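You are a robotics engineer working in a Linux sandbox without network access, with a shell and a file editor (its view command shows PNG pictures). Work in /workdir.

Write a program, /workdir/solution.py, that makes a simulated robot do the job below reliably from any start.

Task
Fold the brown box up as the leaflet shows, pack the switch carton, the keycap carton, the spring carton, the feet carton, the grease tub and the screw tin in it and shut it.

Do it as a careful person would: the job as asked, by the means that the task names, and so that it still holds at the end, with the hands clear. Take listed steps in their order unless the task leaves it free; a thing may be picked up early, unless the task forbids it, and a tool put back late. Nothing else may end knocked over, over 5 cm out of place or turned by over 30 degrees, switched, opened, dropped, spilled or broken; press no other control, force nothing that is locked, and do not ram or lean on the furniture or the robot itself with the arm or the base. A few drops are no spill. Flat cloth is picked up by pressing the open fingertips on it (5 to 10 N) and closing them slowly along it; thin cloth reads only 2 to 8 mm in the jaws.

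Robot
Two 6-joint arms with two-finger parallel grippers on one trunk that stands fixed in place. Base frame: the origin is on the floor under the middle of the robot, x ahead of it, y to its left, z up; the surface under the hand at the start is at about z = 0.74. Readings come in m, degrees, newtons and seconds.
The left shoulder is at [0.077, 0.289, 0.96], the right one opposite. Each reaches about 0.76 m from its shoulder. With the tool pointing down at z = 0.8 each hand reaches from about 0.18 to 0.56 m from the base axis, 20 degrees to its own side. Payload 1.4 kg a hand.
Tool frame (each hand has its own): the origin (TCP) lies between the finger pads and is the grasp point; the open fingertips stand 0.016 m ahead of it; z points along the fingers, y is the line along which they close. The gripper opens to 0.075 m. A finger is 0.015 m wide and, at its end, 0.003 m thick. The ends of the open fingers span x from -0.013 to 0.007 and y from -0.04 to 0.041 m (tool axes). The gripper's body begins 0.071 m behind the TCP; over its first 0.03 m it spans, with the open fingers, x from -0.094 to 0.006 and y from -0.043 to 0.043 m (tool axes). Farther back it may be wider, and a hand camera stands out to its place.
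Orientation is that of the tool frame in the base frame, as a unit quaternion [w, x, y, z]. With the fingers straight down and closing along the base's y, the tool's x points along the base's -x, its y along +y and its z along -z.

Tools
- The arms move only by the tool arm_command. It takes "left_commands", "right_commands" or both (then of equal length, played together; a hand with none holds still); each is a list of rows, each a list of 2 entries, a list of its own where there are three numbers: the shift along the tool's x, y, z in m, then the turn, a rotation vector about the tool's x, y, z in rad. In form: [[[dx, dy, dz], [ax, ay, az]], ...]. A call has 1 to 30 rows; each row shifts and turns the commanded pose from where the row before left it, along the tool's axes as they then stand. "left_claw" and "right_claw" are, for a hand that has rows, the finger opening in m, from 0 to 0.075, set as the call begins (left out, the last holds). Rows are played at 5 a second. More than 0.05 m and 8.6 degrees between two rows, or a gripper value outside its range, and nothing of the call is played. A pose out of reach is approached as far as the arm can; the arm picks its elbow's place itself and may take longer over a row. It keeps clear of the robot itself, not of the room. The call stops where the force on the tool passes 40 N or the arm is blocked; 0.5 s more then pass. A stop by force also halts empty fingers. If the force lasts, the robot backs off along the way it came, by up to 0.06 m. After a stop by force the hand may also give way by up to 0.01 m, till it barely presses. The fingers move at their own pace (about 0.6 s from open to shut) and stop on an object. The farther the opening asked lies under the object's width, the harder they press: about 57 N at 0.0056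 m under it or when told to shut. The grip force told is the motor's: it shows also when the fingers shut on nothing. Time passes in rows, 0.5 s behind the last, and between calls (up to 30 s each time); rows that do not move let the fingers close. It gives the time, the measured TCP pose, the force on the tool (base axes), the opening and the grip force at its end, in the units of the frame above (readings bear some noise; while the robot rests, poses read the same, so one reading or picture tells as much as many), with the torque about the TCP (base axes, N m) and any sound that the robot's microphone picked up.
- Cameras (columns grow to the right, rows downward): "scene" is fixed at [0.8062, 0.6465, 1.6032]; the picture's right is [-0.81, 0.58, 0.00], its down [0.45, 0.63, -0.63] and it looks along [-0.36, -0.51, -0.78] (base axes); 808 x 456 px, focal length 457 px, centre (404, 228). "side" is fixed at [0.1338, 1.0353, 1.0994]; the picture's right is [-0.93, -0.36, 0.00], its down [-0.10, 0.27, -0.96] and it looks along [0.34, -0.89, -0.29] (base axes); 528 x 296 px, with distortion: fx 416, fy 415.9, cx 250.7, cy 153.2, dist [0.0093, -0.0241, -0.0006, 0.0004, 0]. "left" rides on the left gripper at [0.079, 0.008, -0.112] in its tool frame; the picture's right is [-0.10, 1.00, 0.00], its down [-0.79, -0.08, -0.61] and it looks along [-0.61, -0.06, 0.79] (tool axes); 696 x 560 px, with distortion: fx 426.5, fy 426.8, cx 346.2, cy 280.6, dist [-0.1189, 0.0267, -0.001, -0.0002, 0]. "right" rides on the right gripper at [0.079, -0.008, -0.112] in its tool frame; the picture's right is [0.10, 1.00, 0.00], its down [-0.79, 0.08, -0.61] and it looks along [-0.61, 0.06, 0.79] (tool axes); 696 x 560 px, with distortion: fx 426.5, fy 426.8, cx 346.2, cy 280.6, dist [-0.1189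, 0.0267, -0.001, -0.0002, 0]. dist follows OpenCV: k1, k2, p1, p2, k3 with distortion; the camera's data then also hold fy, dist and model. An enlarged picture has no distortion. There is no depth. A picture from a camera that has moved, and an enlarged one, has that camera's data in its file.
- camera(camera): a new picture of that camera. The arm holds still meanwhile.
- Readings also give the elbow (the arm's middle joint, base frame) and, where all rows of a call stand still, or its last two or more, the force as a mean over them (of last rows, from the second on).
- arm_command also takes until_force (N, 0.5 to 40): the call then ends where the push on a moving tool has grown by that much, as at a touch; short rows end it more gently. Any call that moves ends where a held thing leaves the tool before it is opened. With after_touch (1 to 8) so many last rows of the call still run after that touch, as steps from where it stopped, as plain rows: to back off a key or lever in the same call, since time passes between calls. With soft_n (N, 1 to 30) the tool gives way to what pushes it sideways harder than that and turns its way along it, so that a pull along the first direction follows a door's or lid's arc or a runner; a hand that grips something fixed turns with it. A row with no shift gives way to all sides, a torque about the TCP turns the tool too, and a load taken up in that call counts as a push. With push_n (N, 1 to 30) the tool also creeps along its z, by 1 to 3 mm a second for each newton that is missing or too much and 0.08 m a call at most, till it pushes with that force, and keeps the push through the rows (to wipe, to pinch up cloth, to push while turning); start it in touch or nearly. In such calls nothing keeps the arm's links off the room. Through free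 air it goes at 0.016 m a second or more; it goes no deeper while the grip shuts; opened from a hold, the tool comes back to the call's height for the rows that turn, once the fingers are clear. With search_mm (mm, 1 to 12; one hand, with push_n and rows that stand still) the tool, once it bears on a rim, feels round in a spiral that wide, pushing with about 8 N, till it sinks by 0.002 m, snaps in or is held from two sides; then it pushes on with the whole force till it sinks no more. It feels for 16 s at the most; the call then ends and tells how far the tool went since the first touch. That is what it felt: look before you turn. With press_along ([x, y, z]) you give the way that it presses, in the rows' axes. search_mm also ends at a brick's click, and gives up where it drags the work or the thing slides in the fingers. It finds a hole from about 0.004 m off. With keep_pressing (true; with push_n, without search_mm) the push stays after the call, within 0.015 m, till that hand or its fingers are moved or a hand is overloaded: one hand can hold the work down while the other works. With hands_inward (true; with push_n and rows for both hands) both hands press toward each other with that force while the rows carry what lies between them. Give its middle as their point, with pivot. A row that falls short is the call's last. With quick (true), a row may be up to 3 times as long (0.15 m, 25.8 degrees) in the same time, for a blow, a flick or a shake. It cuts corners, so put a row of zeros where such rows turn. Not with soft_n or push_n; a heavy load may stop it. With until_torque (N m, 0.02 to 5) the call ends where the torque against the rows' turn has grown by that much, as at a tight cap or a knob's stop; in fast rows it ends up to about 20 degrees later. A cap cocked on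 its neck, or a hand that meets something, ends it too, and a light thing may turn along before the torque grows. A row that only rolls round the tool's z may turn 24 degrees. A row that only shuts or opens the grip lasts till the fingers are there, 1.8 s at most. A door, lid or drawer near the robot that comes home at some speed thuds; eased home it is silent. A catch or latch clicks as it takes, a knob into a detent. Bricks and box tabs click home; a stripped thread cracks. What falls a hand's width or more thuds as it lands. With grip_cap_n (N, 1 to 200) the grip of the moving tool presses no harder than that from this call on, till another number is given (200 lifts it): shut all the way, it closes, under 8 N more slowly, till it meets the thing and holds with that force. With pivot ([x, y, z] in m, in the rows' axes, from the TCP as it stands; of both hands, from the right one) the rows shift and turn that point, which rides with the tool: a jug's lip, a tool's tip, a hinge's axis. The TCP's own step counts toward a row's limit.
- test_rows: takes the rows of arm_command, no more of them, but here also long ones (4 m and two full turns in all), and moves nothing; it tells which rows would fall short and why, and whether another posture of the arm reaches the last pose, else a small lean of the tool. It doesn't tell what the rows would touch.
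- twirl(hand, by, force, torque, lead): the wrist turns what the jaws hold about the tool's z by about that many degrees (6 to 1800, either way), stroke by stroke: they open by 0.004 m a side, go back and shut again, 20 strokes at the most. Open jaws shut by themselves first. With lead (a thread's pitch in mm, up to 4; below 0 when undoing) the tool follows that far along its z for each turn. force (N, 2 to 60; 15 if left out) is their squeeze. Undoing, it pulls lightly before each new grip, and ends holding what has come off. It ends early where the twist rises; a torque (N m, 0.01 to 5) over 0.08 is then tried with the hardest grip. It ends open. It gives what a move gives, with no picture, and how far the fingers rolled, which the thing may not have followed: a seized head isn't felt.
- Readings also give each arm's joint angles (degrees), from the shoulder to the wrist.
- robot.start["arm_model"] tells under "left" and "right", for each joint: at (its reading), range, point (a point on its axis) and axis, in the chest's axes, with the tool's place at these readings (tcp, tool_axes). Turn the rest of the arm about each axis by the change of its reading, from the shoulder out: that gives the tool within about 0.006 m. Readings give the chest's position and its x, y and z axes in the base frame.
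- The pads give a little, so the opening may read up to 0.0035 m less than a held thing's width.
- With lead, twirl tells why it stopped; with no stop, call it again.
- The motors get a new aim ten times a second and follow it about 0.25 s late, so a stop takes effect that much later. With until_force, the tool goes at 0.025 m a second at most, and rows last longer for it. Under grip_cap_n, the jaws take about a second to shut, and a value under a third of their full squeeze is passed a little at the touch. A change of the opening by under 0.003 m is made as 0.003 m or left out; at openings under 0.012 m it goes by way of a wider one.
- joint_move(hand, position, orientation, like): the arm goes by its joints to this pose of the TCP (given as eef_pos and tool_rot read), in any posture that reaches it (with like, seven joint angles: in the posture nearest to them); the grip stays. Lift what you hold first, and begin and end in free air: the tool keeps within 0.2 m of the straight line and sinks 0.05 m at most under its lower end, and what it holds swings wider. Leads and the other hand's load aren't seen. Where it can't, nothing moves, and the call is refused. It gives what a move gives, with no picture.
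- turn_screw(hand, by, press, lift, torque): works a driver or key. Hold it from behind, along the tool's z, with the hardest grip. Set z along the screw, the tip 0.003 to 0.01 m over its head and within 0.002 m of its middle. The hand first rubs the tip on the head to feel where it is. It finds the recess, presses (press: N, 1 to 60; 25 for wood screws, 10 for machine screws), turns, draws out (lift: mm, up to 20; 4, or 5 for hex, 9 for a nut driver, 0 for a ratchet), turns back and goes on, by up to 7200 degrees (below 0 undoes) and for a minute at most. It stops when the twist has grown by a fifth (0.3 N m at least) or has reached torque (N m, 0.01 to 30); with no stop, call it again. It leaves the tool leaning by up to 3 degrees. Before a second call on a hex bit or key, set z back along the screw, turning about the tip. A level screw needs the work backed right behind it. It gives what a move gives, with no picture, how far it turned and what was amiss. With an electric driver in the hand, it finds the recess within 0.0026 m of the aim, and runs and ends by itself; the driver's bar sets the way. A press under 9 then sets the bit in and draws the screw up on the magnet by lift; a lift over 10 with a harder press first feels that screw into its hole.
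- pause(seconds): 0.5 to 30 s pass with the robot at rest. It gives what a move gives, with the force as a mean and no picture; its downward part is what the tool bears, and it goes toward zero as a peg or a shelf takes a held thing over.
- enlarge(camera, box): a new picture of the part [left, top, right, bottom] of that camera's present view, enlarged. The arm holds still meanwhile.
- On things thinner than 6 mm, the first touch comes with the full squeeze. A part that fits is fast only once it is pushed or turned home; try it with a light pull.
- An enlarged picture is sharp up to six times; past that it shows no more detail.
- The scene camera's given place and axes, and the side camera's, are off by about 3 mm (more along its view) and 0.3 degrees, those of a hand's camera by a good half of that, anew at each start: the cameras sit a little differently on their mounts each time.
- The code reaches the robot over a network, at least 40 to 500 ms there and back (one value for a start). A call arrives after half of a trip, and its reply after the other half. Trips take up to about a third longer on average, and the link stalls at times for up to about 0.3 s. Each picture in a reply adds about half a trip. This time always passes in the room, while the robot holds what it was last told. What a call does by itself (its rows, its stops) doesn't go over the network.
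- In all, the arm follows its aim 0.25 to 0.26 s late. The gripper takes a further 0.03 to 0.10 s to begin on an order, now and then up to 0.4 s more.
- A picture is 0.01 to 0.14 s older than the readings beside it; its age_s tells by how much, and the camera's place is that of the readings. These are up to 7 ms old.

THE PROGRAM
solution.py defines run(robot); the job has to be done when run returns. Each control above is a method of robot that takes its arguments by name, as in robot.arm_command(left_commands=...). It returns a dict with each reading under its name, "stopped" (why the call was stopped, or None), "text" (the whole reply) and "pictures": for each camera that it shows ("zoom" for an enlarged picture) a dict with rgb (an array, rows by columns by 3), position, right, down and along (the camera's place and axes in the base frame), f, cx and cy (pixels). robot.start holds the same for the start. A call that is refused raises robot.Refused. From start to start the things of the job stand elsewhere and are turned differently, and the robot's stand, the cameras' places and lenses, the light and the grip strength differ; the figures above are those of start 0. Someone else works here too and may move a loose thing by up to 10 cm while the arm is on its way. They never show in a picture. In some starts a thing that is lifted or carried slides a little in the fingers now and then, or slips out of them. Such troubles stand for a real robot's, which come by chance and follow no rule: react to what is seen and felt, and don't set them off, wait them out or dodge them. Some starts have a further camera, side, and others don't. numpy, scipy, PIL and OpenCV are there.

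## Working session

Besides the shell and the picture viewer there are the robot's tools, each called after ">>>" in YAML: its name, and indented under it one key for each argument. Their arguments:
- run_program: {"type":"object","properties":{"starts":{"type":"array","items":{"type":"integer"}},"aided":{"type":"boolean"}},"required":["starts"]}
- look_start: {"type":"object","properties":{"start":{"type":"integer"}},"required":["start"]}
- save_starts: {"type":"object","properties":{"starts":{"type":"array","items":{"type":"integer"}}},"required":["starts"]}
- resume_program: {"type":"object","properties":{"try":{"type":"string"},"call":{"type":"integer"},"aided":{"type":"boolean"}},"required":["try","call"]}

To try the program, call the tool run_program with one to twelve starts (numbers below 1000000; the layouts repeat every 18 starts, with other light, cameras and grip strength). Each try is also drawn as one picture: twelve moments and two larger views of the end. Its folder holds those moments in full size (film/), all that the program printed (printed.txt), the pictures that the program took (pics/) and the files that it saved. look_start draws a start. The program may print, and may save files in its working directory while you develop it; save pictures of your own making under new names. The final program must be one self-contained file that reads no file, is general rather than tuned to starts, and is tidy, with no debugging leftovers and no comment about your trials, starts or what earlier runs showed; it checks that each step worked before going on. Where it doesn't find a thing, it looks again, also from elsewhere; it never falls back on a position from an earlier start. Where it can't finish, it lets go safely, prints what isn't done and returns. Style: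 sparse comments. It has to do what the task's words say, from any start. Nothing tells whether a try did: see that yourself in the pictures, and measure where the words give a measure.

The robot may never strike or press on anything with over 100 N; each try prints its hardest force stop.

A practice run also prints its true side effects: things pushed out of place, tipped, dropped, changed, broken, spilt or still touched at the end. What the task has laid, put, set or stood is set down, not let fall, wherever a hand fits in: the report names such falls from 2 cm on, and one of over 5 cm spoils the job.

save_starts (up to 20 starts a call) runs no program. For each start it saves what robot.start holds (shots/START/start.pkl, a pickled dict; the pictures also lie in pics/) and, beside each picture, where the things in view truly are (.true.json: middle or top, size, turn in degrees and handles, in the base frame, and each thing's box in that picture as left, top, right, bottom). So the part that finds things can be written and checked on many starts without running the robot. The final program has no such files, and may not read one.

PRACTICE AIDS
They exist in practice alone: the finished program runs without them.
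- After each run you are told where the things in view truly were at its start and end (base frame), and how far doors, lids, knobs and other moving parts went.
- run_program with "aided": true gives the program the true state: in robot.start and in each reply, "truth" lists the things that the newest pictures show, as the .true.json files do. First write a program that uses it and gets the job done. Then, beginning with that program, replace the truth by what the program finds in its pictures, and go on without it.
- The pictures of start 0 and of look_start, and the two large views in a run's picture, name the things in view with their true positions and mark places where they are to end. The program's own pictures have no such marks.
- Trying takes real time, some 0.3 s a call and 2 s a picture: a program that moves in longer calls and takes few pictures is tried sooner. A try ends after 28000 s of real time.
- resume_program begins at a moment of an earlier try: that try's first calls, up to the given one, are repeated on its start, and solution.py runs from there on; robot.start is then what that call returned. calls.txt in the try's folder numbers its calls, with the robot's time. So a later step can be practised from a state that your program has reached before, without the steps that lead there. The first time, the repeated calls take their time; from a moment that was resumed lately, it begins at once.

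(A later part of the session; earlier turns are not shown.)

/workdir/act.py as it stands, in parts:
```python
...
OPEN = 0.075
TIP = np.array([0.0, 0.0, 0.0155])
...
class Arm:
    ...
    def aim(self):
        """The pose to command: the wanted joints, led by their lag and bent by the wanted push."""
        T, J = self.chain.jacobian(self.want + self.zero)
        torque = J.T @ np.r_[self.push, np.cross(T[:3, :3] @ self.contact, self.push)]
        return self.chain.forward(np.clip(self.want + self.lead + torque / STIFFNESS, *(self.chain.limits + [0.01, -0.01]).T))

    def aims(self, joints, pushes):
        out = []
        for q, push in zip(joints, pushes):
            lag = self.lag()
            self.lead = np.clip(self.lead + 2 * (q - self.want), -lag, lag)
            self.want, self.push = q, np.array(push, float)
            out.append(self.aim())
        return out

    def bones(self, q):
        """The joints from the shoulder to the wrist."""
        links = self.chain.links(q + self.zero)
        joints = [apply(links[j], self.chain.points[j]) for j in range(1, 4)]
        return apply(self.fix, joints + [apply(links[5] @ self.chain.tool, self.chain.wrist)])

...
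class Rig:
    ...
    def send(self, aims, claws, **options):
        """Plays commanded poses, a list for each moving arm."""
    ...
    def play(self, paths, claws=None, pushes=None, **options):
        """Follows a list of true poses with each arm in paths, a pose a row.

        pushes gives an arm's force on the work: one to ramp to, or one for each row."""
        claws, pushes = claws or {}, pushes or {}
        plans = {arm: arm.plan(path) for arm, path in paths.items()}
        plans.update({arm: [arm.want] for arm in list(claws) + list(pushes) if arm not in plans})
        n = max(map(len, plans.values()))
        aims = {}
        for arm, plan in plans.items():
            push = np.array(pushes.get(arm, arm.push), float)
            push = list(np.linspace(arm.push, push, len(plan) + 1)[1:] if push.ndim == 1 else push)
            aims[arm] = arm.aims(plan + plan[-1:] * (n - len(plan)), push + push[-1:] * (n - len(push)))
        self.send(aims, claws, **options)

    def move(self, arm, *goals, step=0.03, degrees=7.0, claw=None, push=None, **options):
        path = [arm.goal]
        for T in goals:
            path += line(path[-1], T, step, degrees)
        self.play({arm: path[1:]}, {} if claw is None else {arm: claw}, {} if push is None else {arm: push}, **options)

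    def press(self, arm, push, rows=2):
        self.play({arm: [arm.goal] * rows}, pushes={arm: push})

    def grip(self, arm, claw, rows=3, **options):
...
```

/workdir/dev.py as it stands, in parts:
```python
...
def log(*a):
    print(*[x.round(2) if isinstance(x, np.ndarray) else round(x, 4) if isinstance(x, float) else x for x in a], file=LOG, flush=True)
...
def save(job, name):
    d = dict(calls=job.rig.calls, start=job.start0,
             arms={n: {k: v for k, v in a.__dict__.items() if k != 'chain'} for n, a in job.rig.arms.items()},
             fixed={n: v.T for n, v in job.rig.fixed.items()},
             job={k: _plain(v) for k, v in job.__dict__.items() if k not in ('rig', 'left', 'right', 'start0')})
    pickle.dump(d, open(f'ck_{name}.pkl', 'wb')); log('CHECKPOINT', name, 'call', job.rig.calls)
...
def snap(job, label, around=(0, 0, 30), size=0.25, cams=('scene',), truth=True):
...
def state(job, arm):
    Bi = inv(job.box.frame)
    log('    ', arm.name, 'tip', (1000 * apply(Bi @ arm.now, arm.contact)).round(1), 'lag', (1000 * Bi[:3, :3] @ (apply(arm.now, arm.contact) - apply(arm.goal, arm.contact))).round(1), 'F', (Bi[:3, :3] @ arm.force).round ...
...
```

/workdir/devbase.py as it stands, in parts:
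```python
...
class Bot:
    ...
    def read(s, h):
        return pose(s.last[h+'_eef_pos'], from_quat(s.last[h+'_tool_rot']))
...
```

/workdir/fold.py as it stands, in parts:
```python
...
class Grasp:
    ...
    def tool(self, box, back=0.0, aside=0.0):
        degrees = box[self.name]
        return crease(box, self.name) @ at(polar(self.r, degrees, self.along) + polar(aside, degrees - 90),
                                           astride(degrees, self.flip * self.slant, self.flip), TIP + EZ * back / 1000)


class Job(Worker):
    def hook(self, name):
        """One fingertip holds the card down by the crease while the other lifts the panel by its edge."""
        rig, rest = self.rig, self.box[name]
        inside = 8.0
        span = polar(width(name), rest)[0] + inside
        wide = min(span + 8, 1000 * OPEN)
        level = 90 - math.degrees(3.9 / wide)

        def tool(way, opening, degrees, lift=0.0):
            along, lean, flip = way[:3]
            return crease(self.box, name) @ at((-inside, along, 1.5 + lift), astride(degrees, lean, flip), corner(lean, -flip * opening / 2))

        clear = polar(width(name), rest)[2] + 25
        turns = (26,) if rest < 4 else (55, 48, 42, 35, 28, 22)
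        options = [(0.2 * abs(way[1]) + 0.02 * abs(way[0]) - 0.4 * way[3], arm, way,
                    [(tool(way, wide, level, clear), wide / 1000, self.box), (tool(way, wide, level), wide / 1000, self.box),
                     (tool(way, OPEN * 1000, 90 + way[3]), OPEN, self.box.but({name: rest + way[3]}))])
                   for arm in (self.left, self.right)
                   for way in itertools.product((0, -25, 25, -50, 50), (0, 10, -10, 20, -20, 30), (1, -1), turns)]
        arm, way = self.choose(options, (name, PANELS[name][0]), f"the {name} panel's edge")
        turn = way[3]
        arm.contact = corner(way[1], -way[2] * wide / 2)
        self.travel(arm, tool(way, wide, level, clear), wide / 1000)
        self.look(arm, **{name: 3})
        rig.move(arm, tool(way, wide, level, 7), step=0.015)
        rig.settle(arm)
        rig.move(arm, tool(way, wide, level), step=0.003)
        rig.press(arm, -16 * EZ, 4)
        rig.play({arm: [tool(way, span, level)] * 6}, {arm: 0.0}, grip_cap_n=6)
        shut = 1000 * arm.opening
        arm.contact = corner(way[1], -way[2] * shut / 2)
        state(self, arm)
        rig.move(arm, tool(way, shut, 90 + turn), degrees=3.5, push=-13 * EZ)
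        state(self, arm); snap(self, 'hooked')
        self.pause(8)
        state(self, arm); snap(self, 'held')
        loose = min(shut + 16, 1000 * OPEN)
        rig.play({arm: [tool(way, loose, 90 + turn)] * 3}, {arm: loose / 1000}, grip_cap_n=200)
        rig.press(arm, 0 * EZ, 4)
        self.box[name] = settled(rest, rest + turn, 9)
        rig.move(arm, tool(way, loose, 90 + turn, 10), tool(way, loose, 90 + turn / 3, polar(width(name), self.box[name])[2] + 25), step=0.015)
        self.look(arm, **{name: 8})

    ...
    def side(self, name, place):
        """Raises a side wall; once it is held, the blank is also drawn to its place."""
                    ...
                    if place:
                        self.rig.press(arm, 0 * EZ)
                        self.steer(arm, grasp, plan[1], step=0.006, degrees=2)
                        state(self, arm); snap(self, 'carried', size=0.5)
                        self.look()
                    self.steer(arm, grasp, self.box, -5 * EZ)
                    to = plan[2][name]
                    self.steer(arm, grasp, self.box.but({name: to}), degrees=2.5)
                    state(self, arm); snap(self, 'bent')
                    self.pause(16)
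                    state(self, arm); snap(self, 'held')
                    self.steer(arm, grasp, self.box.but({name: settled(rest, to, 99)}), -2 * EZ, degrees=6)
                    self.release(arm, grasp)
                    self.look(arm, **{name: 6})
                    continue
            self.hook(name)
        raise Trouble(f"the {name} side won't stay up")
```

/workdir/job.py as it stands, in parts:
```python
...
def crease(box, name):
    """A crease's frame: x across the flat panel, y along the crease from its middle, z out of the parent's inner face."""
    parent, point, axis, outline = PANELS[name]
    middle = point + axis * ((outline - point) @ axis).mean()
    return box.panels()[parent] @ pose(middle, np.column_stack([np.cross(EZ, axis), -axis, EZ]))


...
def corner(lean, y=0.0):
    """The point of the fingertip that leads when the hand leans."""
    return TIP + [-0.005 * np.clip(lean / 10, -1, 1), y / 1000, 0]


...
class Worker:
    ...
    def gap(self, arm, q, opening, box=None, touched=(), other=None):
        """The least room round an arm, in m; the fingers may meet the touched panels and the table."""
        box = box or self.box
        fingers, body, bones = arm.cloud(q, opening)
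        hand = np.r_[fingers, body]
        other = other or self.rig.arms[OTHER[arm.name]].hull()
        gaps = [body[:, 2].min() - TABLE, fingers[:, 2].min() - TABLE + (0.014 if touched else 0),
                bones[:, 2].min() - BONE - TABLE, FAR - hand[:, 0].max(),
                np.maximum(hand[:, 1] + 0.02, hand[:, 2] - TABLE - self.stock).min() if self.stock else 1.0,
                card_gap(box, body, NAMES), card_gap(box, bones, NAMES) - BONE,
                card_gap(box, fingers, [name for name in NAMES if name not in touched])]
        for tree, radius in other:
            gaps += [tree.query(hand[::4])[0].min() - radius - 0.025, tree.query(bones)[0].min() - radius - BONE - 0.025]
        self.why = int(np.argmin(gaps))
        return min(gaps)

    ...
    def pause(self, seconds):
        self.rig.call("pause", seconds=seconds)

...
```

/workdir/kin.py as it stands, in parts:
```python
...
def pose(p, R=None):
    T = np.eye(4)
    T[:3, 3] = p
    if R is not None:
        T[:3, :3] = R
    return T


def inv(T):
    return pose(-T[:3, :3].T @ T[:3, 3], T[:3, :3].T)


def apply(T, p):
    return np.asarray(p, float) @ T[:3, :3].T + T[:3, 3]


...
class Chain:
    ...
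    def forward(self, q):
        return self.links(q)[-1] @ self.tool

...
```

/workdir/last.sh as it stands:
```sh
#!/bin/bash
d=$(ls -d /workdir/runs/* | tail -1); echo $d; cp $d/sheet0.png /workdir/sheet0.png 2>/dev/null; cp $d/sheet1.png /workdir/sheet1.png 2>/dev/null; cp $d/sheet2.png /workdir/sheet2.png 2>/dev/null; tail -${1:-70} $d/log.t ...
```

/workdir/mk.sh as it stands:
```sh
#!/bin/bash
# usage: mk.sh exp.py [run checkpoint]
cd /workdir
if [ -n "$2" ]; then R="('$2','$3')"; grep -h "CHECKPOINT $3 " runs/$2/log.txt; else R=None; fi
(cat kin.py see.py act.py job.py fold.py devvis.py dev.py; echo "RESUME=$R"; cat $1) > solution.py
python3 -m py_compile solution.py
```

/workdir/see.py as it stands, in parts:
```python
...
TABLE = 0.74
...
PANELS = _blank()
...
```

```bash
cd /workdir && ./last.sh 100 170
```

```text
/workdir/runs/019_start4
choose the near panel's edge left (0, 0, 1, 26) -17.9 of 60
look 38 0.76/254 0.80/85 [1.9 0.7 0.9] err 4.5 -10.7 -1.1 near=1/0
     left tip [-101.7   -0.3    0.2] lag [-6.4 -0.3 -1.1] F [-1.1  0.4 16.8] open 57.3 grip 3.9 q [  8.  26. 132.  24.  90.  84.]
     left tip [-94.4   0.9  -0.4] lag [-0.9  0.9 -1.9] F [-1.9  0.7 12.2] open 42.3 grip 0.1 q [ 8. 48. 95. 67. 91. 85.]
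[0] hooked | x 0.4559 y 0.1980 yaw -10.8 z 0.741 tilt 0 near=5
     left tip [-85.4   3.5  -8.1] lag [ 8.1  3.5 -9.6] F [ 0.9  0.3 10. ] open 0.8 grip 0.1 q [ 8. 49. 94. 65. 92. 86.]
[1] held | x 0.4501 y 0.1989 yaw -11.5 z 0.741 tilt 0 near=5
look 54 0.79/260 0.81/94 [ 2.1 -0.7  0.8] err 4.7 -10.3 -1.2 near=5/5
choose the near panel's edge left (0, 0, 1, 28) -18.7 of 179
look 57 0.75/251 0.79/89 [ 1.7 -0.6  1.2] err 4.8 -10.4 -1.2 near=6/5
     left tip [-105.3    0.4    0.6] lag [-7.9  0.4 -0.6] F [-0.3 -0.3 16.9] open 53.0 grip 9.0 q [  7.  25. 132.  24.  90.  84.]
     left tip [-95.2   1.2  -1.5] lag [-1.7  1.2 -3. ] F [-0.8  0.5 12.5] open 33.5 grip 0.1 q [ 8. 50. 91. 70. 91. 86.]
[2] hooked | x 0.4527 y 0.1990 yaw -10.9 z 0.741 tilt 0 near=8
     left tip [-85.7   4.   -8.4] lag [ 7.8  4.  -9.9] F [-0.2  0.9  9.7] open 0.0 grip 38.2 q [ 8. 51. 92. 67. 92. 86.]
[3] held | x 0.4477 y 0.2001 yaw -11.5 z 0.741 tilt 0 near=8
look 71 0.80/261 0.78/101 [ 1.5 -0.5  1. ] err 4.8 -10.4 -1.2 near=8/8
choose the near panel's edge left (0, 0, 1, 35) -18.8 of 179
look 74 0.74/250 0.77/93 [ 1.6 -0.3  1.3] err 4.7 -10.4 -1.2 near=8/8
     left tip [-101.9    0.7    0.8] lag [-6.3  0.7 -0.6] F [-1.2  1.2 16.3] open 56.3 grip 9.1 q [  7.  25. 133.  24.  90.  83.]
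     left tip [-95.6   2.1   1.9] lag [-2.1  2.1  0.4] F [-1.5  0.8 14.5] open 49.1 grip 8.0 q [ 8. 56. 83. 80. 92. 85.]
[4] hooked | x 0.4527 y 0.2006 yaw -10.9 z 0.741 tilt 0 near=44
     left tip [-95.6   2.1   1.9] lag [-2.1  2.1  0.4] F [-2.2  0.3 14.8] open 49.1 grip 7.5 q [ 8. 56. 83. 80. 92. 85.]
[5] held | x 0.4527 y 0.2004 yaw -11.0 z 0.741 tilt 0 near=44
look 88 0.82/255 0.81/89 [ 2.1 -0.8  1.1] err 5.0 -10.6 -1.1 near=21/21
choose the near panel's edge left (0, 0, 1, 28) -18.7 of 179
look 91 0.78/247 0.90/105 [ 0.7 -0.3  1.9] err 4.9 -10.6 -1.1 near=21/21
     left tip [-100.6    0.2    1.4] lag [-5.7  0.2  0. ] F [-1.9  0.6 17.6] open 54.7 grip 9.9 q [  7.  26. 132.  24.  90.  83.]
     left tip [-96.    1.5   2.2] lag [-2.5  1.5  0.7] F [-1.9 -0.3 13.6] open 46.7 grip 5.0 q [ 7. 49. 93. 70. 91. 85.]
[6] hooked | x 0.4545 y 0.2010 yaw -10.9 z 0.741 tilt 0 near=54
     left tip [-96.    1.3   2.2] lag [-2.5  1.3  0.7] F [-2.   1.3 14.7] open 46.7 grip 4.9 q [ 7. 49. 92. 70. 91. 85.]
[7] held | x 0.4545 y 0.2010 yaw -10.9 z 0.741 tilt 0 near=54
look 108 0.78/253 0.71/91 [ 2.  -0.6  1.1] err 4.7 -10.6 -1.1 near=27/28
choose the near panel's edge left (0, 0, 1, 28) -18.7 of 179
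look 111 0.76/247 0.72/106 [ 1.5 -0.6  1.3] err 4.9 -10.6 -1.1 near=28/28
     left tip [-99.5  -0.2   0.9] lag [-4.5 -0.2 -0.5] F [-0.5 -0.1 15.7] open 52.0 grip 8.7 q [  6.  26. 131.  24.  90.  83.]
     left tip [-94.7   1.3   1.5] lag [-1.2  1.3  0. ] F [-1.7  1.5 14.3] open 43.2 grip 8.5 q [ 7. 50. 91. 71. 91. 85.]
[8] hooked | x 0.4564 y 0.2016 yaw -11.0 z 0.741 tilt 0 near=61
     left tip [-94.5   1.3   1.6] lag [-1.   1.3  0.1] F [-1.5  1.3 14.2] open 43.2 grip 8.3 q [ 7. 50. 91. 71. 91. 85.]
[9] held | x 0.4564 y 0.2014 yaw -11.0 z 0.741 tilt 0 near=61
look 124 0.81/256 0.77/93 [ 2.2 -0.7  1.3] err 4.7 -10.6 -1.1 near=33/33
choose the near panel left ((31, 0, 10, 1), 25, [{'x': np.float64(0 13.1 of 73
look 128 0.78/289 0.84/169 [2.4 1.6 1.3] err 4.6 -10.6 -1.1 near=32/33
[10] astride | x 0.4565 y 0.2015 yaw -10.9 z 0.741 tilt 0 near=33
     left tip [-115.5   -0.7   28. ] lag [ 2.9 -0.7  2.1] F [-0.7  0.7  1.2] open 2.0 grip 59.9 q [ -3.  17. 158. -23.  72.  75.]
[11] pinched | x 0.4602 y 0.2006 yaw -10.5 z 0.742 tilt 0 near=56 front=1
     left tip [-96.2  -2.3  32.9] lag [ 5.3 -2.3  1.9] F [0.7 0.2 0.3] open 2.0 grip 60.3 q [  6.  14. 142.  24.  80. 103.]
[12] carried | x 0.4071 y 0.2160 yaw 8.6 z 0.743 tilt 1 near=88 front=1
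look 137 0.79/216  err 5.2 -10.2 -1.1 
     left tip [-76.   -0.3  25. ] lag [ 3.5 -0.3  3. ] F [0.4 1.2 4.6] open 2.0 grip 60.0 q [ 1. 59. 84. 83. 73. 94.]
[13] bent | x 0.4093 y 0.2129 yaw 8.1 z 0.741 tilt 0 near=135 near front ear=-1 far=1
     left tip [-76.2  -0.   24.9] lag [ 3.4 -0.   2.9] F [0.  0.1 6.9] open 2.0 grip 59.7 q [ 1. 59. 84. 84. 73. 94.]
[14] held | x 0.4088 y 0.2129 yaw 8.2 z 0.741 tilt 0 near=135 near back ear=-1 near front ear=-1 far=1
look 148 0.79/211 0.83/81 [ 1.1 -1.7  2.1] err 5.1 -9.9 -1.1 near=79/79
CHECKPOINT near call 148
choose the far panel's edge left (0, 0, -1, 26) -17.9 of 45
look 151 0.77/175 0.85/46 [-1.7 -0.2 -0.6] err 5.1 -9.8 -1.0 far=1/1
     left tip [98.3  1.3  0.6] lag [ 2.8  1.3 -0.7] F [ 1.1 -0.3 13.8] open 57.0 grip 4.7 q [ 3. 62. 63. 61. 90. 99.]
     left tip [88.8  2.6 -2.6] lag [-4.7  2.6 -4.1] F [ 0.6 -0.6 11.3] open 41.1 grip 0.1 q [  5.  40. 110.   9.  97. 101.]
[15] hooked | x 0.4101 y 0.2137 yaw 9.3 z 0.741 tilt 0 far=8 far front ear=1
     left tip [ 76.9   5.5 -10.3] lag [-16.6   5.5 -11.8] F [ 0.8 -0.2  8.2] open 0.0 grip 15.5 q [  6.  40. 111.  10.  97. 101.]
[16] held | x 0.4151 y 0.2150 yaw 10.0 z 0.741 tilt 0 far=8 far front ear=1 near=79
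look 168 0.83/182 0.86/64 [-1.7 -0.6 -0.5] err 5.1 -10.1 -1.0 far=7/8
choose the far panel's edge left (0, 0, -1, 55) -29.2 of 240
look 171 0.77/172 0.75/52 [-3.2 -0.6 -0.9] err 5.3 -10.1 -0.9 far=7/8
     left tip [99.9  1.4  0.6] lag [ 3.4  1.4 -0.7] F [ 1.8 -0.1 14.6] open 54.6 grip 3.9 q [  2.  64.  59.  62.  90. 100.]
   TEXT 180 stops so far: 1
   TEXT 180 stopped in row 17 (left hand): the arm was blocked; the commanded pose is now the measured one
^^^^^
  File "solution.py", line 1155, in side
    self.hook(name)
    ~~~~~~~~~^^^^^^
  File "solution.py", line 1075, in hook
    rig.move(arm, tool(way, shut, 90 + turn), degrees=3.5, push=-13 * EZ)
    ~~~~~~~~^^^^^^^^^^^^^^^^^^^^^^^^^^^^^^^^^^^^^^^^^^^^^^^^^^^^^^^^^^^^^
  File "solution.py", line 734, in move
    self.play({arm: path[1:]}, {} if claw is None else {arm: claw}, {} if push is None else {arm: push}, **options)
    ~~~~~~~~~^^^^^^^^^^^^^^^^^^^^^^^^^^^^^^^^^^^^^^^^^^^^^^^^^^^^^^^^^^^^^^^^^^^^^^^^^^^^^^^^^^^^^^^^^^^^^^^^^^^^^^
  File "solution.py", line 728, in play
    self.send(aims, claws, **options)
    ~~~~~~~~~^^^^^^^^^^^^^^^^^^^^^^^^
  File "solution.py", line 713, in send
    raise Trouble(f"a move was stopped: {reply['stopped']}")
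<run_path>.Trouble: a move was stopped: stopped in row 17 (left hand): the arm was blocked; the commanded pose is now the measured one
```

View /workdir/sheet0.png

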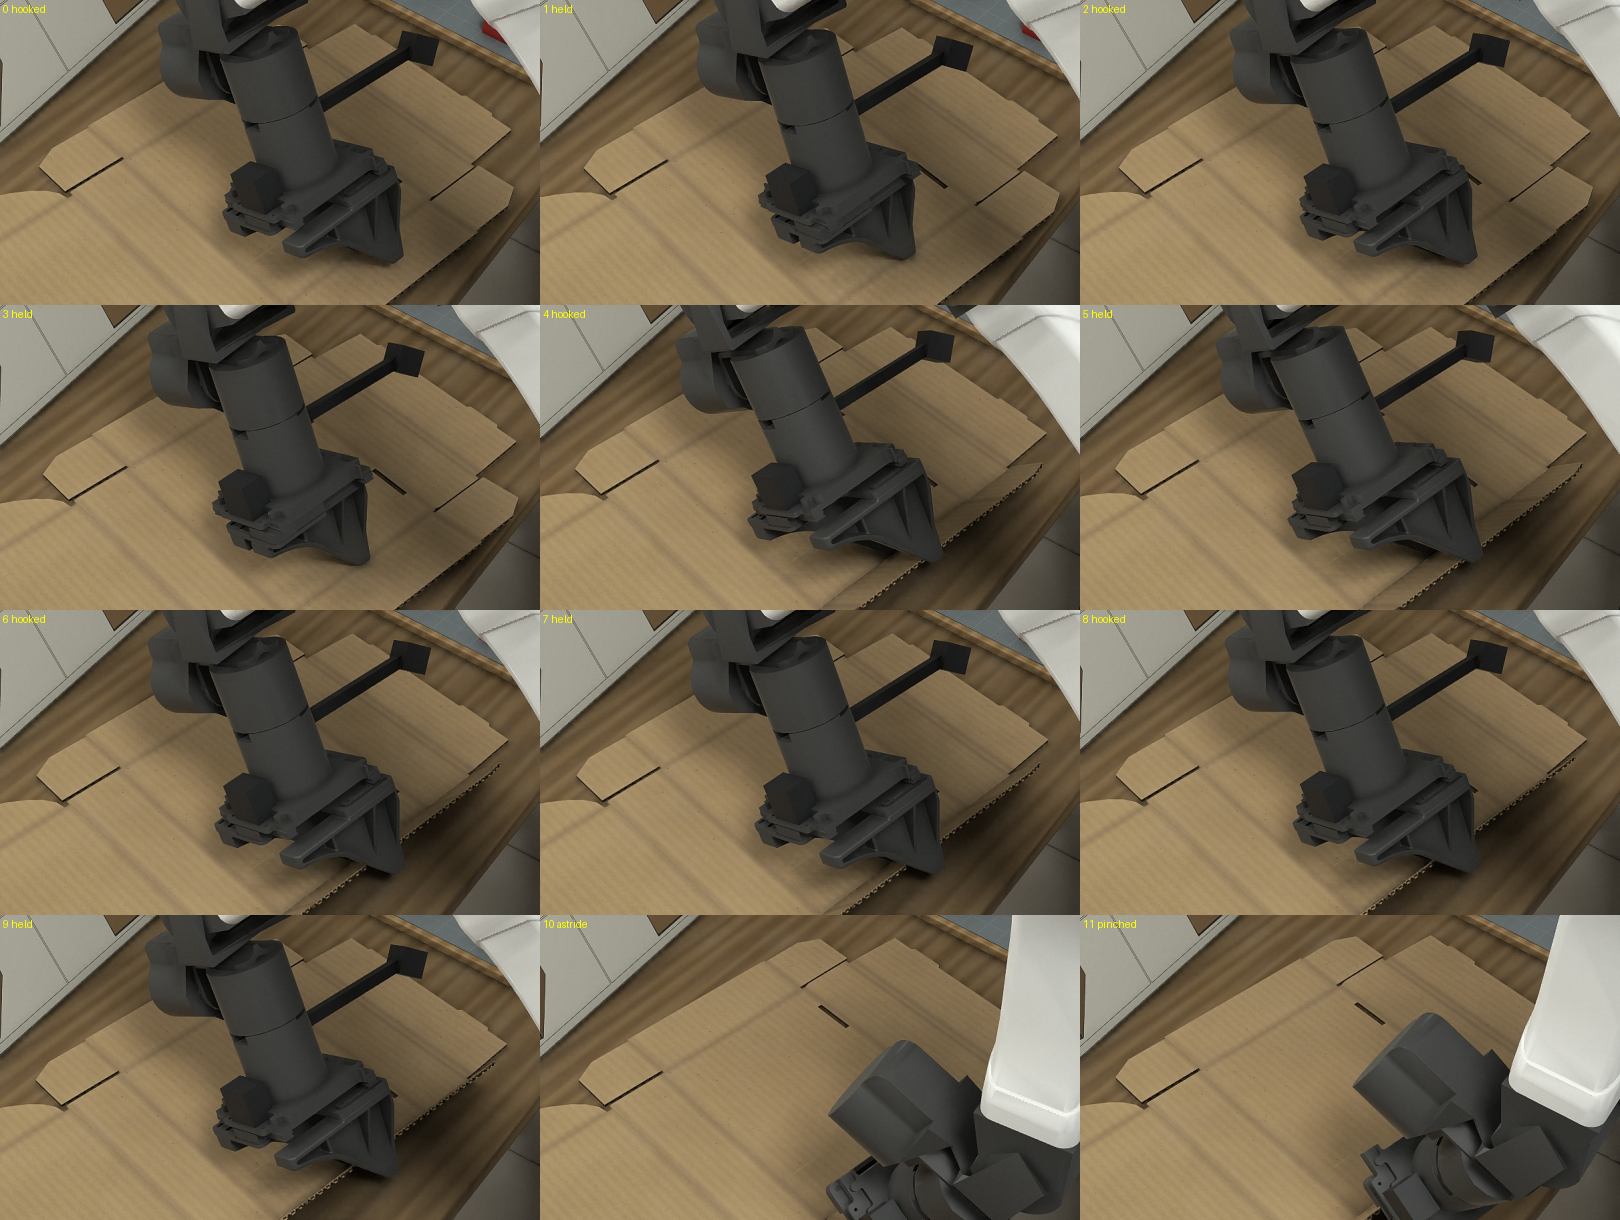

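```bash
cd /workdir && tail -4 runs/019_start4/calls.txt | cut -c1-400; grep -n -i "blocked" runs/*/log.txt runs/*/printed.txt | cut -c1-250 | head
```

```text
177 304.3 s arm_command
178 305.8 s arm_command
179 307.7 s arm_command
180 312.3 s arm_command
runs/008_start4/log.txt:3:   TEXT 52 stopped in row 3 (right hand): the arm was blocked (hand on something outside); the commanded pose is now the measured one
runs/008_start4/log.txt:19:<run_path>.Trouble: a move was stopped: stopped in row 3 (right hand): the arm was blocked (hand on something outside); the commanded pose is now the measured one
runs/019_start4/log.txt:67:   TEXT 180 stopped in row 17 (left hand): the arm was blocked; the commanded pose is now the measured one
runs/019_start4/log.txt:83:<run_path>.Trouble: a move was stopped: stopped in row 17 (left hand): the arm was blocked; the commanded pose is now the measured one
```

```bash
cd /workdir && python3 - <<'EOF'
import re
s=open('act.py').read()
old=s[s.index("        n = max(map(len, plans.values()))\n"):s.index("    def move(self")]
new='''        n = max(map(len, plans.values()))
        for arm, plan in plans.items():
            push = np.array(pushes.get(arm, arm.push), float)
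            push = list(np.linspace(arm.push, push, len(plan) + 1)[1:] if push.ndim == 1 else push)
            plans[arm] = list(zip(plan + plan[-1:] * (n - len(plan)), push + push[-1:] * (n - len(push))))
        aims = None
        for i in range(n):
            if aims is None:
                aims, before = {arm: [] for arm in plans}, {arm: arm.bow() for arm in plans}
            for arm, plan in plans.items():
                aims[arm].append(arm.advance(*plan[i]))
            # A lead that grows too much within one call would count as a blocked arm.
            if i == n - 1 or max(np.linalg.norm(arm.bow() - before[arm]) for arm in plans) > 0.02:
                self.send(aims, claws, **options)
                aims, claws = None, {}

'''
s=s.replace(old,new)
old=s[s.index("    def aims(self"):s.index("    def bones(self")]
new='''    def bow(self):
        """How far the aim lies from the wanted pose."""
        return self.aim()[:3, 3] - self.chain.forward(self.want)[:3, 3]

    def advance(self, q, push):
        lag = self.lag()
        self.lead = np.clip(self.lead + 2 * (q - self.want), -lag, lag)
        self.want, self.push = q, np.array(push, float)
        return self.aim()

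'''
s=s.replace(old,new)
open('act.py','w').write(s)
s=open('job.py').read()
s=s.replace('fingers[:, 2].min() - TABLE + (0.014 if touched else 0)','fingers[:, 2].min() - TABLE + (0.014 if "table" in touched else 0)')
s=s.replace('the fingers may meet the touched panels and the table.','the fingers may meet what touched names.')
open('job.py','w').write(s)
s=open('fold.py').read()
s=s.replace('(name, PANELS[name][0]), f"the','(name, PANELS[name][0], "table"), f"the')
s=s.replace("inside = 8.0","inside = 12.0 if rest < 15 else 8.0").replace("(26,) if rest < 4","(22,) if rest < 4")
s=s.replace("""        state(self, arm); snap(self, 'hooked')
        self.pause(8)
        state(self, arm); snap(self, 'held')
""","""        state(self, arm); snap(self, 'hooked')
        if 1000 * arm.opening > 0.7 * shut:
            self.pause(8)
        state(self, arm)
""")
s=s.replace("""                    state(self, arm); snap(self, 'bent')
""","")
open('fold.py','w').write(s)
EOF
cat > e11.py <<'EOF'
def experiment(job):
    job.side('far', {}); save(job,'far')
EOF
./mk.sh e11.py 019_start4 near
```

```text
CHECKPOINT near call 148
```

>>> resume_program:
  try: "019_start4"
  call: 148
  aided: true

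```text
start 4: the program ran to its end; ended at 369 s after 78 calls; force stops 0; side effects: none; picture: runs/020_start4/film.png
truly, at the start (base frame, m): brown box middle [0.457, 0.197, 0.741], turned -11.0 degrees; switch carton middle [0.389, -0.084, 0.762], turned -93.0 degrees; brown box inside top [0.457, 0.199, 0.743], turned -11.0 degrees; keycap carton middle [0.479, -0.169, 0.763], turned -93.0 degrees; spring carton middle [0.579, -0.095, 0.761], turned -93.0 degrees; feet carton middle [0.384, -0.164, 0.761], turned -93.0 degrees; grease tub middle [0.484, -0.089, 0.762], turned -93.0 degrees; screw tin middle [0.574, -0.175, 0.761], turned -93.0 degrees; brown box left front ear middle [0.311, 0.115, 0.741], turned to -0.0 degrees (shut 90.0, open 0.0); brown box left side middle [0.331, 0.221, 0.741], turned to 0.0 degrees (shut 90.0, open 0.0); brown box front wall middle [0.437, 0.091, 0.741], turned to -0.0 degrees (shut 90.0, open 0.0); brown box wall top middle [0.431, 0.061, 0.741], turned to -0.0 degrees (shut 90.0, open 0.0); brown box inner wall middle [0.426, 0.032, 0.741], turned to -0.0 degrees (shut 90.0, open 0.0); brown box left back ear middle [0.351, 0.326, 0.741], turned to 0.0 degrees (shut 90.0, open 0.0); brown box back wall middle [0.477, 0.303, 0.741], turned to -0.0 degrees (shut 90.0, open 0.0); brown box right front ear middle [0.563, 0.068, 0.741], turned to -0.0 degrees (shut 90.0, open 0.0)
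truly, at the end (base frame, m): brown box middle [0.425, 0.219, 0.741], turned 12.0 degrees; switch carton middle [0.389, -0.084, 0.762], turned -93.0 degrees; brown box inside top [0.424, 0.221, 0.743], turned 12.0 degrees; keycap carton middle [0.479, -0.169, 0.763], turned -93.0 degrees; spring carton middle [0.579, -0.095, 0.761], turned -93.0 degrees; feet carton middle [0.384, -0.164, 0.761], turned -93.0 degrees; grease tub middle [0.484, -0.089, 0.762], turned -93.0 degrees; screw tin middle [0.574, -0.175, 0.761], turned -93.0 degrees; brown box right side middle [0.55, 0.246, 0.746], turned to 8.7 degrees (shut 90.0, open 0.0); brown box right back ear middle [0.527, 0.351, 0.746], turned to 0.2 degrees (shut 90.0, open 0.0); brown box back wall middle [0.402, 0.325, 0.742], turned to 0.0 degrees (shut 90.0, open 0.0); brown box right front ear middle [0.572, 0.141, 0.746], turned to 0.6 degrees (shut 90.0, open 0.0); brown box front wall middle [0.448, 0.113, 0.742], turned to 0.1 degrees (shut 90.0, open 0.0); brown box right lid wing middle [0.494, 0.454, 0.742], turned to 0.2 degrees (shut 90.0, open 0.0); brown box wall top middle [0.454, 0.084, 0.742], turned to -0.0 degrees (shut 90.0, open 0.0); brown box left side middle [0.321, 0.196, 0.768], turned to 78.8 degrees (shut 90.0, open 0.0)
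truly, parts that move: brown box left front ear turns from 90 (shut) to 0 (open) degrees: -0 at the start, -1 to -0 on the way, -1 at the end; brown box left side turns from 90 (shut) to 0 (open) degrees: 0 at the start, 0 to 135 on the way, 78.8 at the end; brown box front wall turns from 90 (shut) to 0 (open) degrees: -0 at the start, -0 to 0.9 on the way, 0.1 at the end; brown box wall top turns from 90 (shut) to 0 (open) degrees: -0 at the start, -0 to -0 on the way, -0 at the end; brown box inner wall turns from 90 (shut) to 0 (open) degrees: -0 at the start, -0 to -0 on the way, -0 at the end; brown box left back ear turns from 90 (shut) to 0 (open) degrees: 0 at the start, -0.9 to 0 on the way, -0.9 at the end; brown box back wall turns from 90 (shut) to 0 (open) degrees: -0 at the start, -1.2 to 0.1 on the way, 0 at the end; brown box right front ear turns from 90 (shut) to 0 (open) degrees: -0 at the start, -0 to 0.8 on the way, 0.6 at the end
FAILED
```

```bash
cd /workdir && ./last.sh 100 170
```

```text
/workdir/runs/020_start4
choose the far panel's edge left (0, 0, -1, 22) -16.3 of 47
look 151 0.80/169 0.96/45 [-1.9 -0.3 -0.5] err 5.0 -9.8 -1.1 far=1/1
     left tip [98.6  3.4  1.1] lag [ 5.1  3.4 -0.1] F [-1.3  0.3 14.2] open 57.0 grip 6.8 q [ 3. 61. 63. 60. 90. 99.]
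     left tip [84.6  4.1 -3.7] lag [-4.9  4.1 -5.2] F [ 1.5 -1.4  7.9] open 28.5 grip 0.0 q [  5.  41. 106.  15.  96. 101.]
[0] hooked | x 0.4129 y 0.2141 yaw 9.7 z 0.741 tilt 0 far=3 far front ear=1 near=79
     left tip [84.6  4.1 -3.7] lag [-4.9  4.1 -5.2] F [ 1.5 -1.4  7.9] open 28.5 grip 0.0 q [  5.  41. 106.  15.  96. 101.]
look 169 0.84/180 0.87/63 [-0.9 -0.2 -0.1] err 5.0 -10.0 -0.9 far=2/3
choose the far panel's edge left (0, 0, -1, 22) -16.3 of 43
look 172 0.78/172 0.90/48 [-2.3 -0.4 -0.7] err 5.1 -9.9 -0.9 far=3/3
     left tip [97.7  0.9  0.7] lag [ 3.8  0.9 -0.6] F [-1.6  0.  13.9] open 56.1 grip 6.0 q [  2.  63.  61.  61.  90. 100.]
     left tip [88.4  1.7 -1.7] lag [-1.1  1.7 -3.2] F [ 3.3  0.4 10.3] open 41.1 grip 0.0 q [  5.  42. 105.  15.  96. 101.]
[1] hooked | x 0.4131 y 0.2146 yaw 9.9 z 0.741 tilt 0 far=3 far front ear=1
     left tip [76.1  5.5 -8.7] lag [-13.4   5.5 -10.2] F [ 0.9 -0.1  8.7] open 0.0 grip 9.5 q [  5.  42. 106.  17.  96. 101.]
look 189 0.80/181 0.91/64 [-2.  -0.5 -0.6] err 5.3 -10.1 -1.1 far=3/3
choose the far panel's edge left (0, 0, -1, 22) -16.0 of 40
look 192 0.79/167 0.86/50 [-2.2 -0.2 -0.5] err 5.4 -10.2 -1.1 far=3/3
     left tip [94.3  1.2  1.1] lag [ 2.7  1.2 -0.3] F [ 1.7  1.4 15.1] open 60.6 grip 4.4 q [  2.  63.  60.  62.  90. 100.]
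     left tip [86.5  3.  -2.1] lag [-3.   3.  -3.6] F [ 1.8 -0.6  7.9] open 42.5 grip 0.1 q [  4.  42. 103.  17.  96. 102.]
[2] hooked | x 0.4173 y 0.2160 yaw 10.9 z 0.741 tilt 0 far=8 far front ear=1
     left tip [74.9  6.2 -9.1] lag [-14.6   6.2 -10.6] F [0.  0.1 9.2] open 0.0 grip 42.4 q [  5.  42. 104.  18.  97. 102.]
look 210 0.75/185 0.94/63 [-1.7 -0.4 -0.5] err 5.0 -10.3 -0.8 far=7/8
choose the far panel's edge left (25, 0, -1, 55) -29.0 of 228
look 213 0.73/151 0.87/60 [-2.1 -0.9 -0.6] err 5.2 -10.3 -0.8 far=7/8
     left tip [93.8 27.4  0.9] lag [ 2.6  2.4 -0.6] F [-0.3 -0.4 15. ] open 61.1 grip 7.8 q [-2. 63. 61. 61. 90. 98.]
   TEXT 226 stops so far: 1
   TEXT 226 stopped in row 4 (left hand): the arm was blocked (hand on something outside); the commanded pose is now the measured one
 line 1164, in side
    self.hook(name)
    ~~~~~~~~~^^^^^^
  File "solution.py", line 1084, in hook
    rig.move(arm, tool(way, shut, 90 + turn), degrees=3.5, push=-13 * EZ)
    ~~~~~~~~^^^^^^^^^^^^^^^^^^^^^^^^^^^^^^^^^^^^^^^^^^^^^^^^^^^^^^^^^^^^^
  File "solution.py", line 743, in move
    self.play({arm: path[1:]}, {} if claw is None else {arm: claw}, {} if push is None else {arm: push}, **options)
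    ~~~~~~~~~^^^^^^^^^^^^^^^^^^^^^^^^^^^^^^^^^^^^^^^^^^^^^^^^^^^^^^^^^^^^^^^^^^^^^^^^^^^^^^^^^^^^^^^^^^^^^^^^^^^^^^
  File "solution.py", line 736, in play
    self.send(aims, claws, **options)
    ~~~~~~~~~^^^^^^^^^^^^^^^^^^^^^^^^
  File "solution.py", line 714, in send
    raise Trouble(f"a move was stopped: {reply['stopped']}")
<run_path>.Trouble: a move was stopped: stopped in row 4 (left hand): the arm was blocked (hand on something outside); the commanded pose is now the measured one
```

```bash
cd /workdir && python3 - <<'EOF'
s=open('act.py').read()
old=s[s.index("        aims = None\n"):s.index("    def move(self")]
new='''        aims = {arm: [] for arm in plans}
        for i in range(n):
            for arm, plan in plans.items():
                aims[arm].append(arm.advance(*plan[i]))
            # A long call whose aim lies far beyond the touch would count as a blocked arm.
            if i == n - 1 or any(len(aims[arm]) > 1 and arm.bow() > 0.048 for arm in plans):
                self.send(aims, claws, **options)
                aims, claws = {arm: [] for arm in plans}, {}

'''
s=s.replace(old,new)
s=s.replace("return self.aim()[:3, 3] - self.chain.forward(self.want)[:3, 3]","return np.linalg.norm(self.aim()[:3, 3] - self.chain.forward(self.want)[:3, 3])")
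open('act.py','w').write(s)
s=open('fold.py').read()
s=s.replace("inside = 12.0 if rest < 15 else 8.0","inside = 7.0")
s=s.replace("wide = min(span + 8, 1000 * OPEN)","wide = min(span + 7, 1000 * OPEN)")
s=s.replace("level = 90 - math.degrees(3.9 / wide)","level = 90 - math.degrees((3.9 if rest < 6 else 1.0) / wide)")
s=s.replace("""        rig.play({arm: [tool(way, span, level)] * 6}, {arm: 0.0}, grip_cap_n=6)
        shut = 1000 * arm.opening
""","""        state(self, arm); tilt(self, arm, name)
        for k in range(5):
          rig.play({arm: [tool(way, span, level + u) for u in np.linspace(0.8*k, 0.8*(k+1), 6)]}, {arm: 0.0}, grip_cap_n=6)
          arm.contact = corner(way[1], -way[2] * arm.opening * 500)
          tilt(self, arm, name)
        shut = 1000 * arm.opening
""")
s=s.replace("(22,) if rest < 4","(22,) if rest < 6")
open('fold.py','w').write(s)
open('dev.py','a').write('''def tilt(job, arm, name):
    T = inv(crease(job.box, name)) @ arm.now; w = arm.opening / 2
    tips = sorted([1000 * apply(T, TIP + [0, s * w, 0]) for s in (1, -1)], key=lambda p: p[0])
    log('      in', tips[0][[0, 2]].round(1), 'out', tips[1][[0, 2]].round(1), 'open', round(2000 * w, 1), 'grip', job.rig.reply[arm.name + '_grasp_force'], 'F', arm.force)
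''')
EOF
./mk.sh e11.py 019_start4 near
```

```text
CHECKPOINT near call 148
```

>>> resume_program:
  try: "019_start4"
  call: 148
  aided: true

```text
start 4: the program ran to its end; ended at 583 s after 253 calls; force stops 0; side effects: none; picture: runs/021_start4/film.png
truly, at the start (base frame, m): brown box middle [0.457, 0.197, 0.741], turned -11.0 degrees; switch carton middle [0.389, -0.084, 0.762], turned -93.0 degrees; brown box inside top [0.457, 0.199, 0.743], turned -11.0 degrees; keycap carton middle [0.479, -0.169, 0.763], turned -93.0 degrees; spring carton middle [0.579, -0.095, 0.761], turned -93.0 degrees; feet carton middle [0.384, -0.164, 0.761], turned -93.0 degrees; grease tub middle [0.484, -0.089, 0.762], turned -93.0 degrees; screw tin middle [0.574, -0.175, 0.761], turned -93.0 degrees; brown box left front ear middle [0.311, 0.115, 0.741], turned to -0.0 degrees (shut 90.0, open 0.0); brown box left side middle [0.331, 0.221, 0.741], turned to 0.0 degrees (shut 90.0, open 0.0); brown box front wall middle [0.437, 0.091, 0.741], turned to -0.0 degrees (shut 90.0, open 0.0); brown box wall top middle [0.431, 0.061, 0.741], turned to -0.0 degrees (shut 90.0, open 0.0); brown box inner wall middle [0.426, 0.032, 0.741], turned to -0.0 degrees (shut 90.0, open 0.0); brown box left back ear middle [0.351, 0.326, 0.741], turned to 0.0 degrees (shut 90.0, open 0.0); brown box back wall middle [0.477, 0.303, 0.741], turned to -0.0 degrees (shut 90.0, open 0.0); brown box right front ear middle [0.563, 0.068, 0.741], turned to -0.0 degrees (shut 90.0, open 0.0)
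truly, at the end (base frame, m): brown box middle [0.423, 0.205, 0.742], turned 11.0 degrees; switch carton middle [0.389, -0.084, 0.762], turned -93.0 degrees; brown box inside top [0.423, 0.207, 0.743], turned 11.0 degrees; keycap carton middle [0.479, -0.169, 0.763], turned -93.0 degrees; spring carton middle [0.579, -0.095, 0.761], turned -93.0 degrees; feet carton middle [0.384, -0.164, 0.761], turned -93.0 degrees; grease tub middle [0.484, -0.089, 0.762], turned -93.0 degrees; screw tin middle [0.574, -0.175, 0.761], turned -93.0 degrees; brown box right side middle [0.524, 0.226, 0.768], turned to 86.6 degrees (shut 90.0, open 0.0); brown box right front ear middle [0.551, 0.122, 0.768], turned to -10.4 degrees (shut 90.0, open 0.0); brown box right back ear middle [0.509, 0.332, 0.768], turned to -10.6 degrees (shut 90.0, open 0.0); brown box front wall middle [0.445, 0.099, 0.742], turned to 0.1 degrees (shut 90.0, open 0.0); brown box back wall middle [0.402, 0.311, 0.742], turned to -0.1 degrees (shut 90.0, open 0.0); brown box wall top middle [0.451, 0.07, 0.742], turned to -0.1 degrees (shut 90.0, open 0.0); brown box inner wall middle [0.456, 0.041, 0.742], turned to -0.0 degrees (shut 90.0, open 0.0); brown box left side middle [0.319, 0.184, 0.768], turned to 78.5 degrees (shut 90.0, open 0.0)
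truly, parts that move: brown box left front ear turns from 90 (shut) to 0 (open) degrees: -0 at the start, -1 to -0 on the way, -1 at the end; brown box left side turns from 90 (shut) to 0 (open) degrees: 0 at the start, 0 to 79.3 on the way, 78.5 at the end; brown box front wall turns from 90 (shut) to 0 (open) degrees: -0 at the start, -0 to 0.4 on the way, 0.1 at the end; brown box wall top turns from 90 (shut) to 0 (open) degrees: -0 at the start, -0.1 to -0 on the way, -0.1 at the end; brown box inner wall turns from 90 (shut) to 0 (open) degrees: -0 at the start, -0 to -0 on the way, -0 at the end; brown box left back ear turns from 90 (shut) to 0 (open) degrees: 0 at the start, -0.9 to 0 on the way, -0.9 at the end; brown box back wall turns from 90 (shut) to 0 (open) degrees: -0 at the start, -0.4 to 0.1 on the way, -0.1 at the end; brown box right front ear turns from 90 (shut) to 0 (open) degrees: -0 at the start, -23.2 to 0.8 on the way, -10.4 at the end
```

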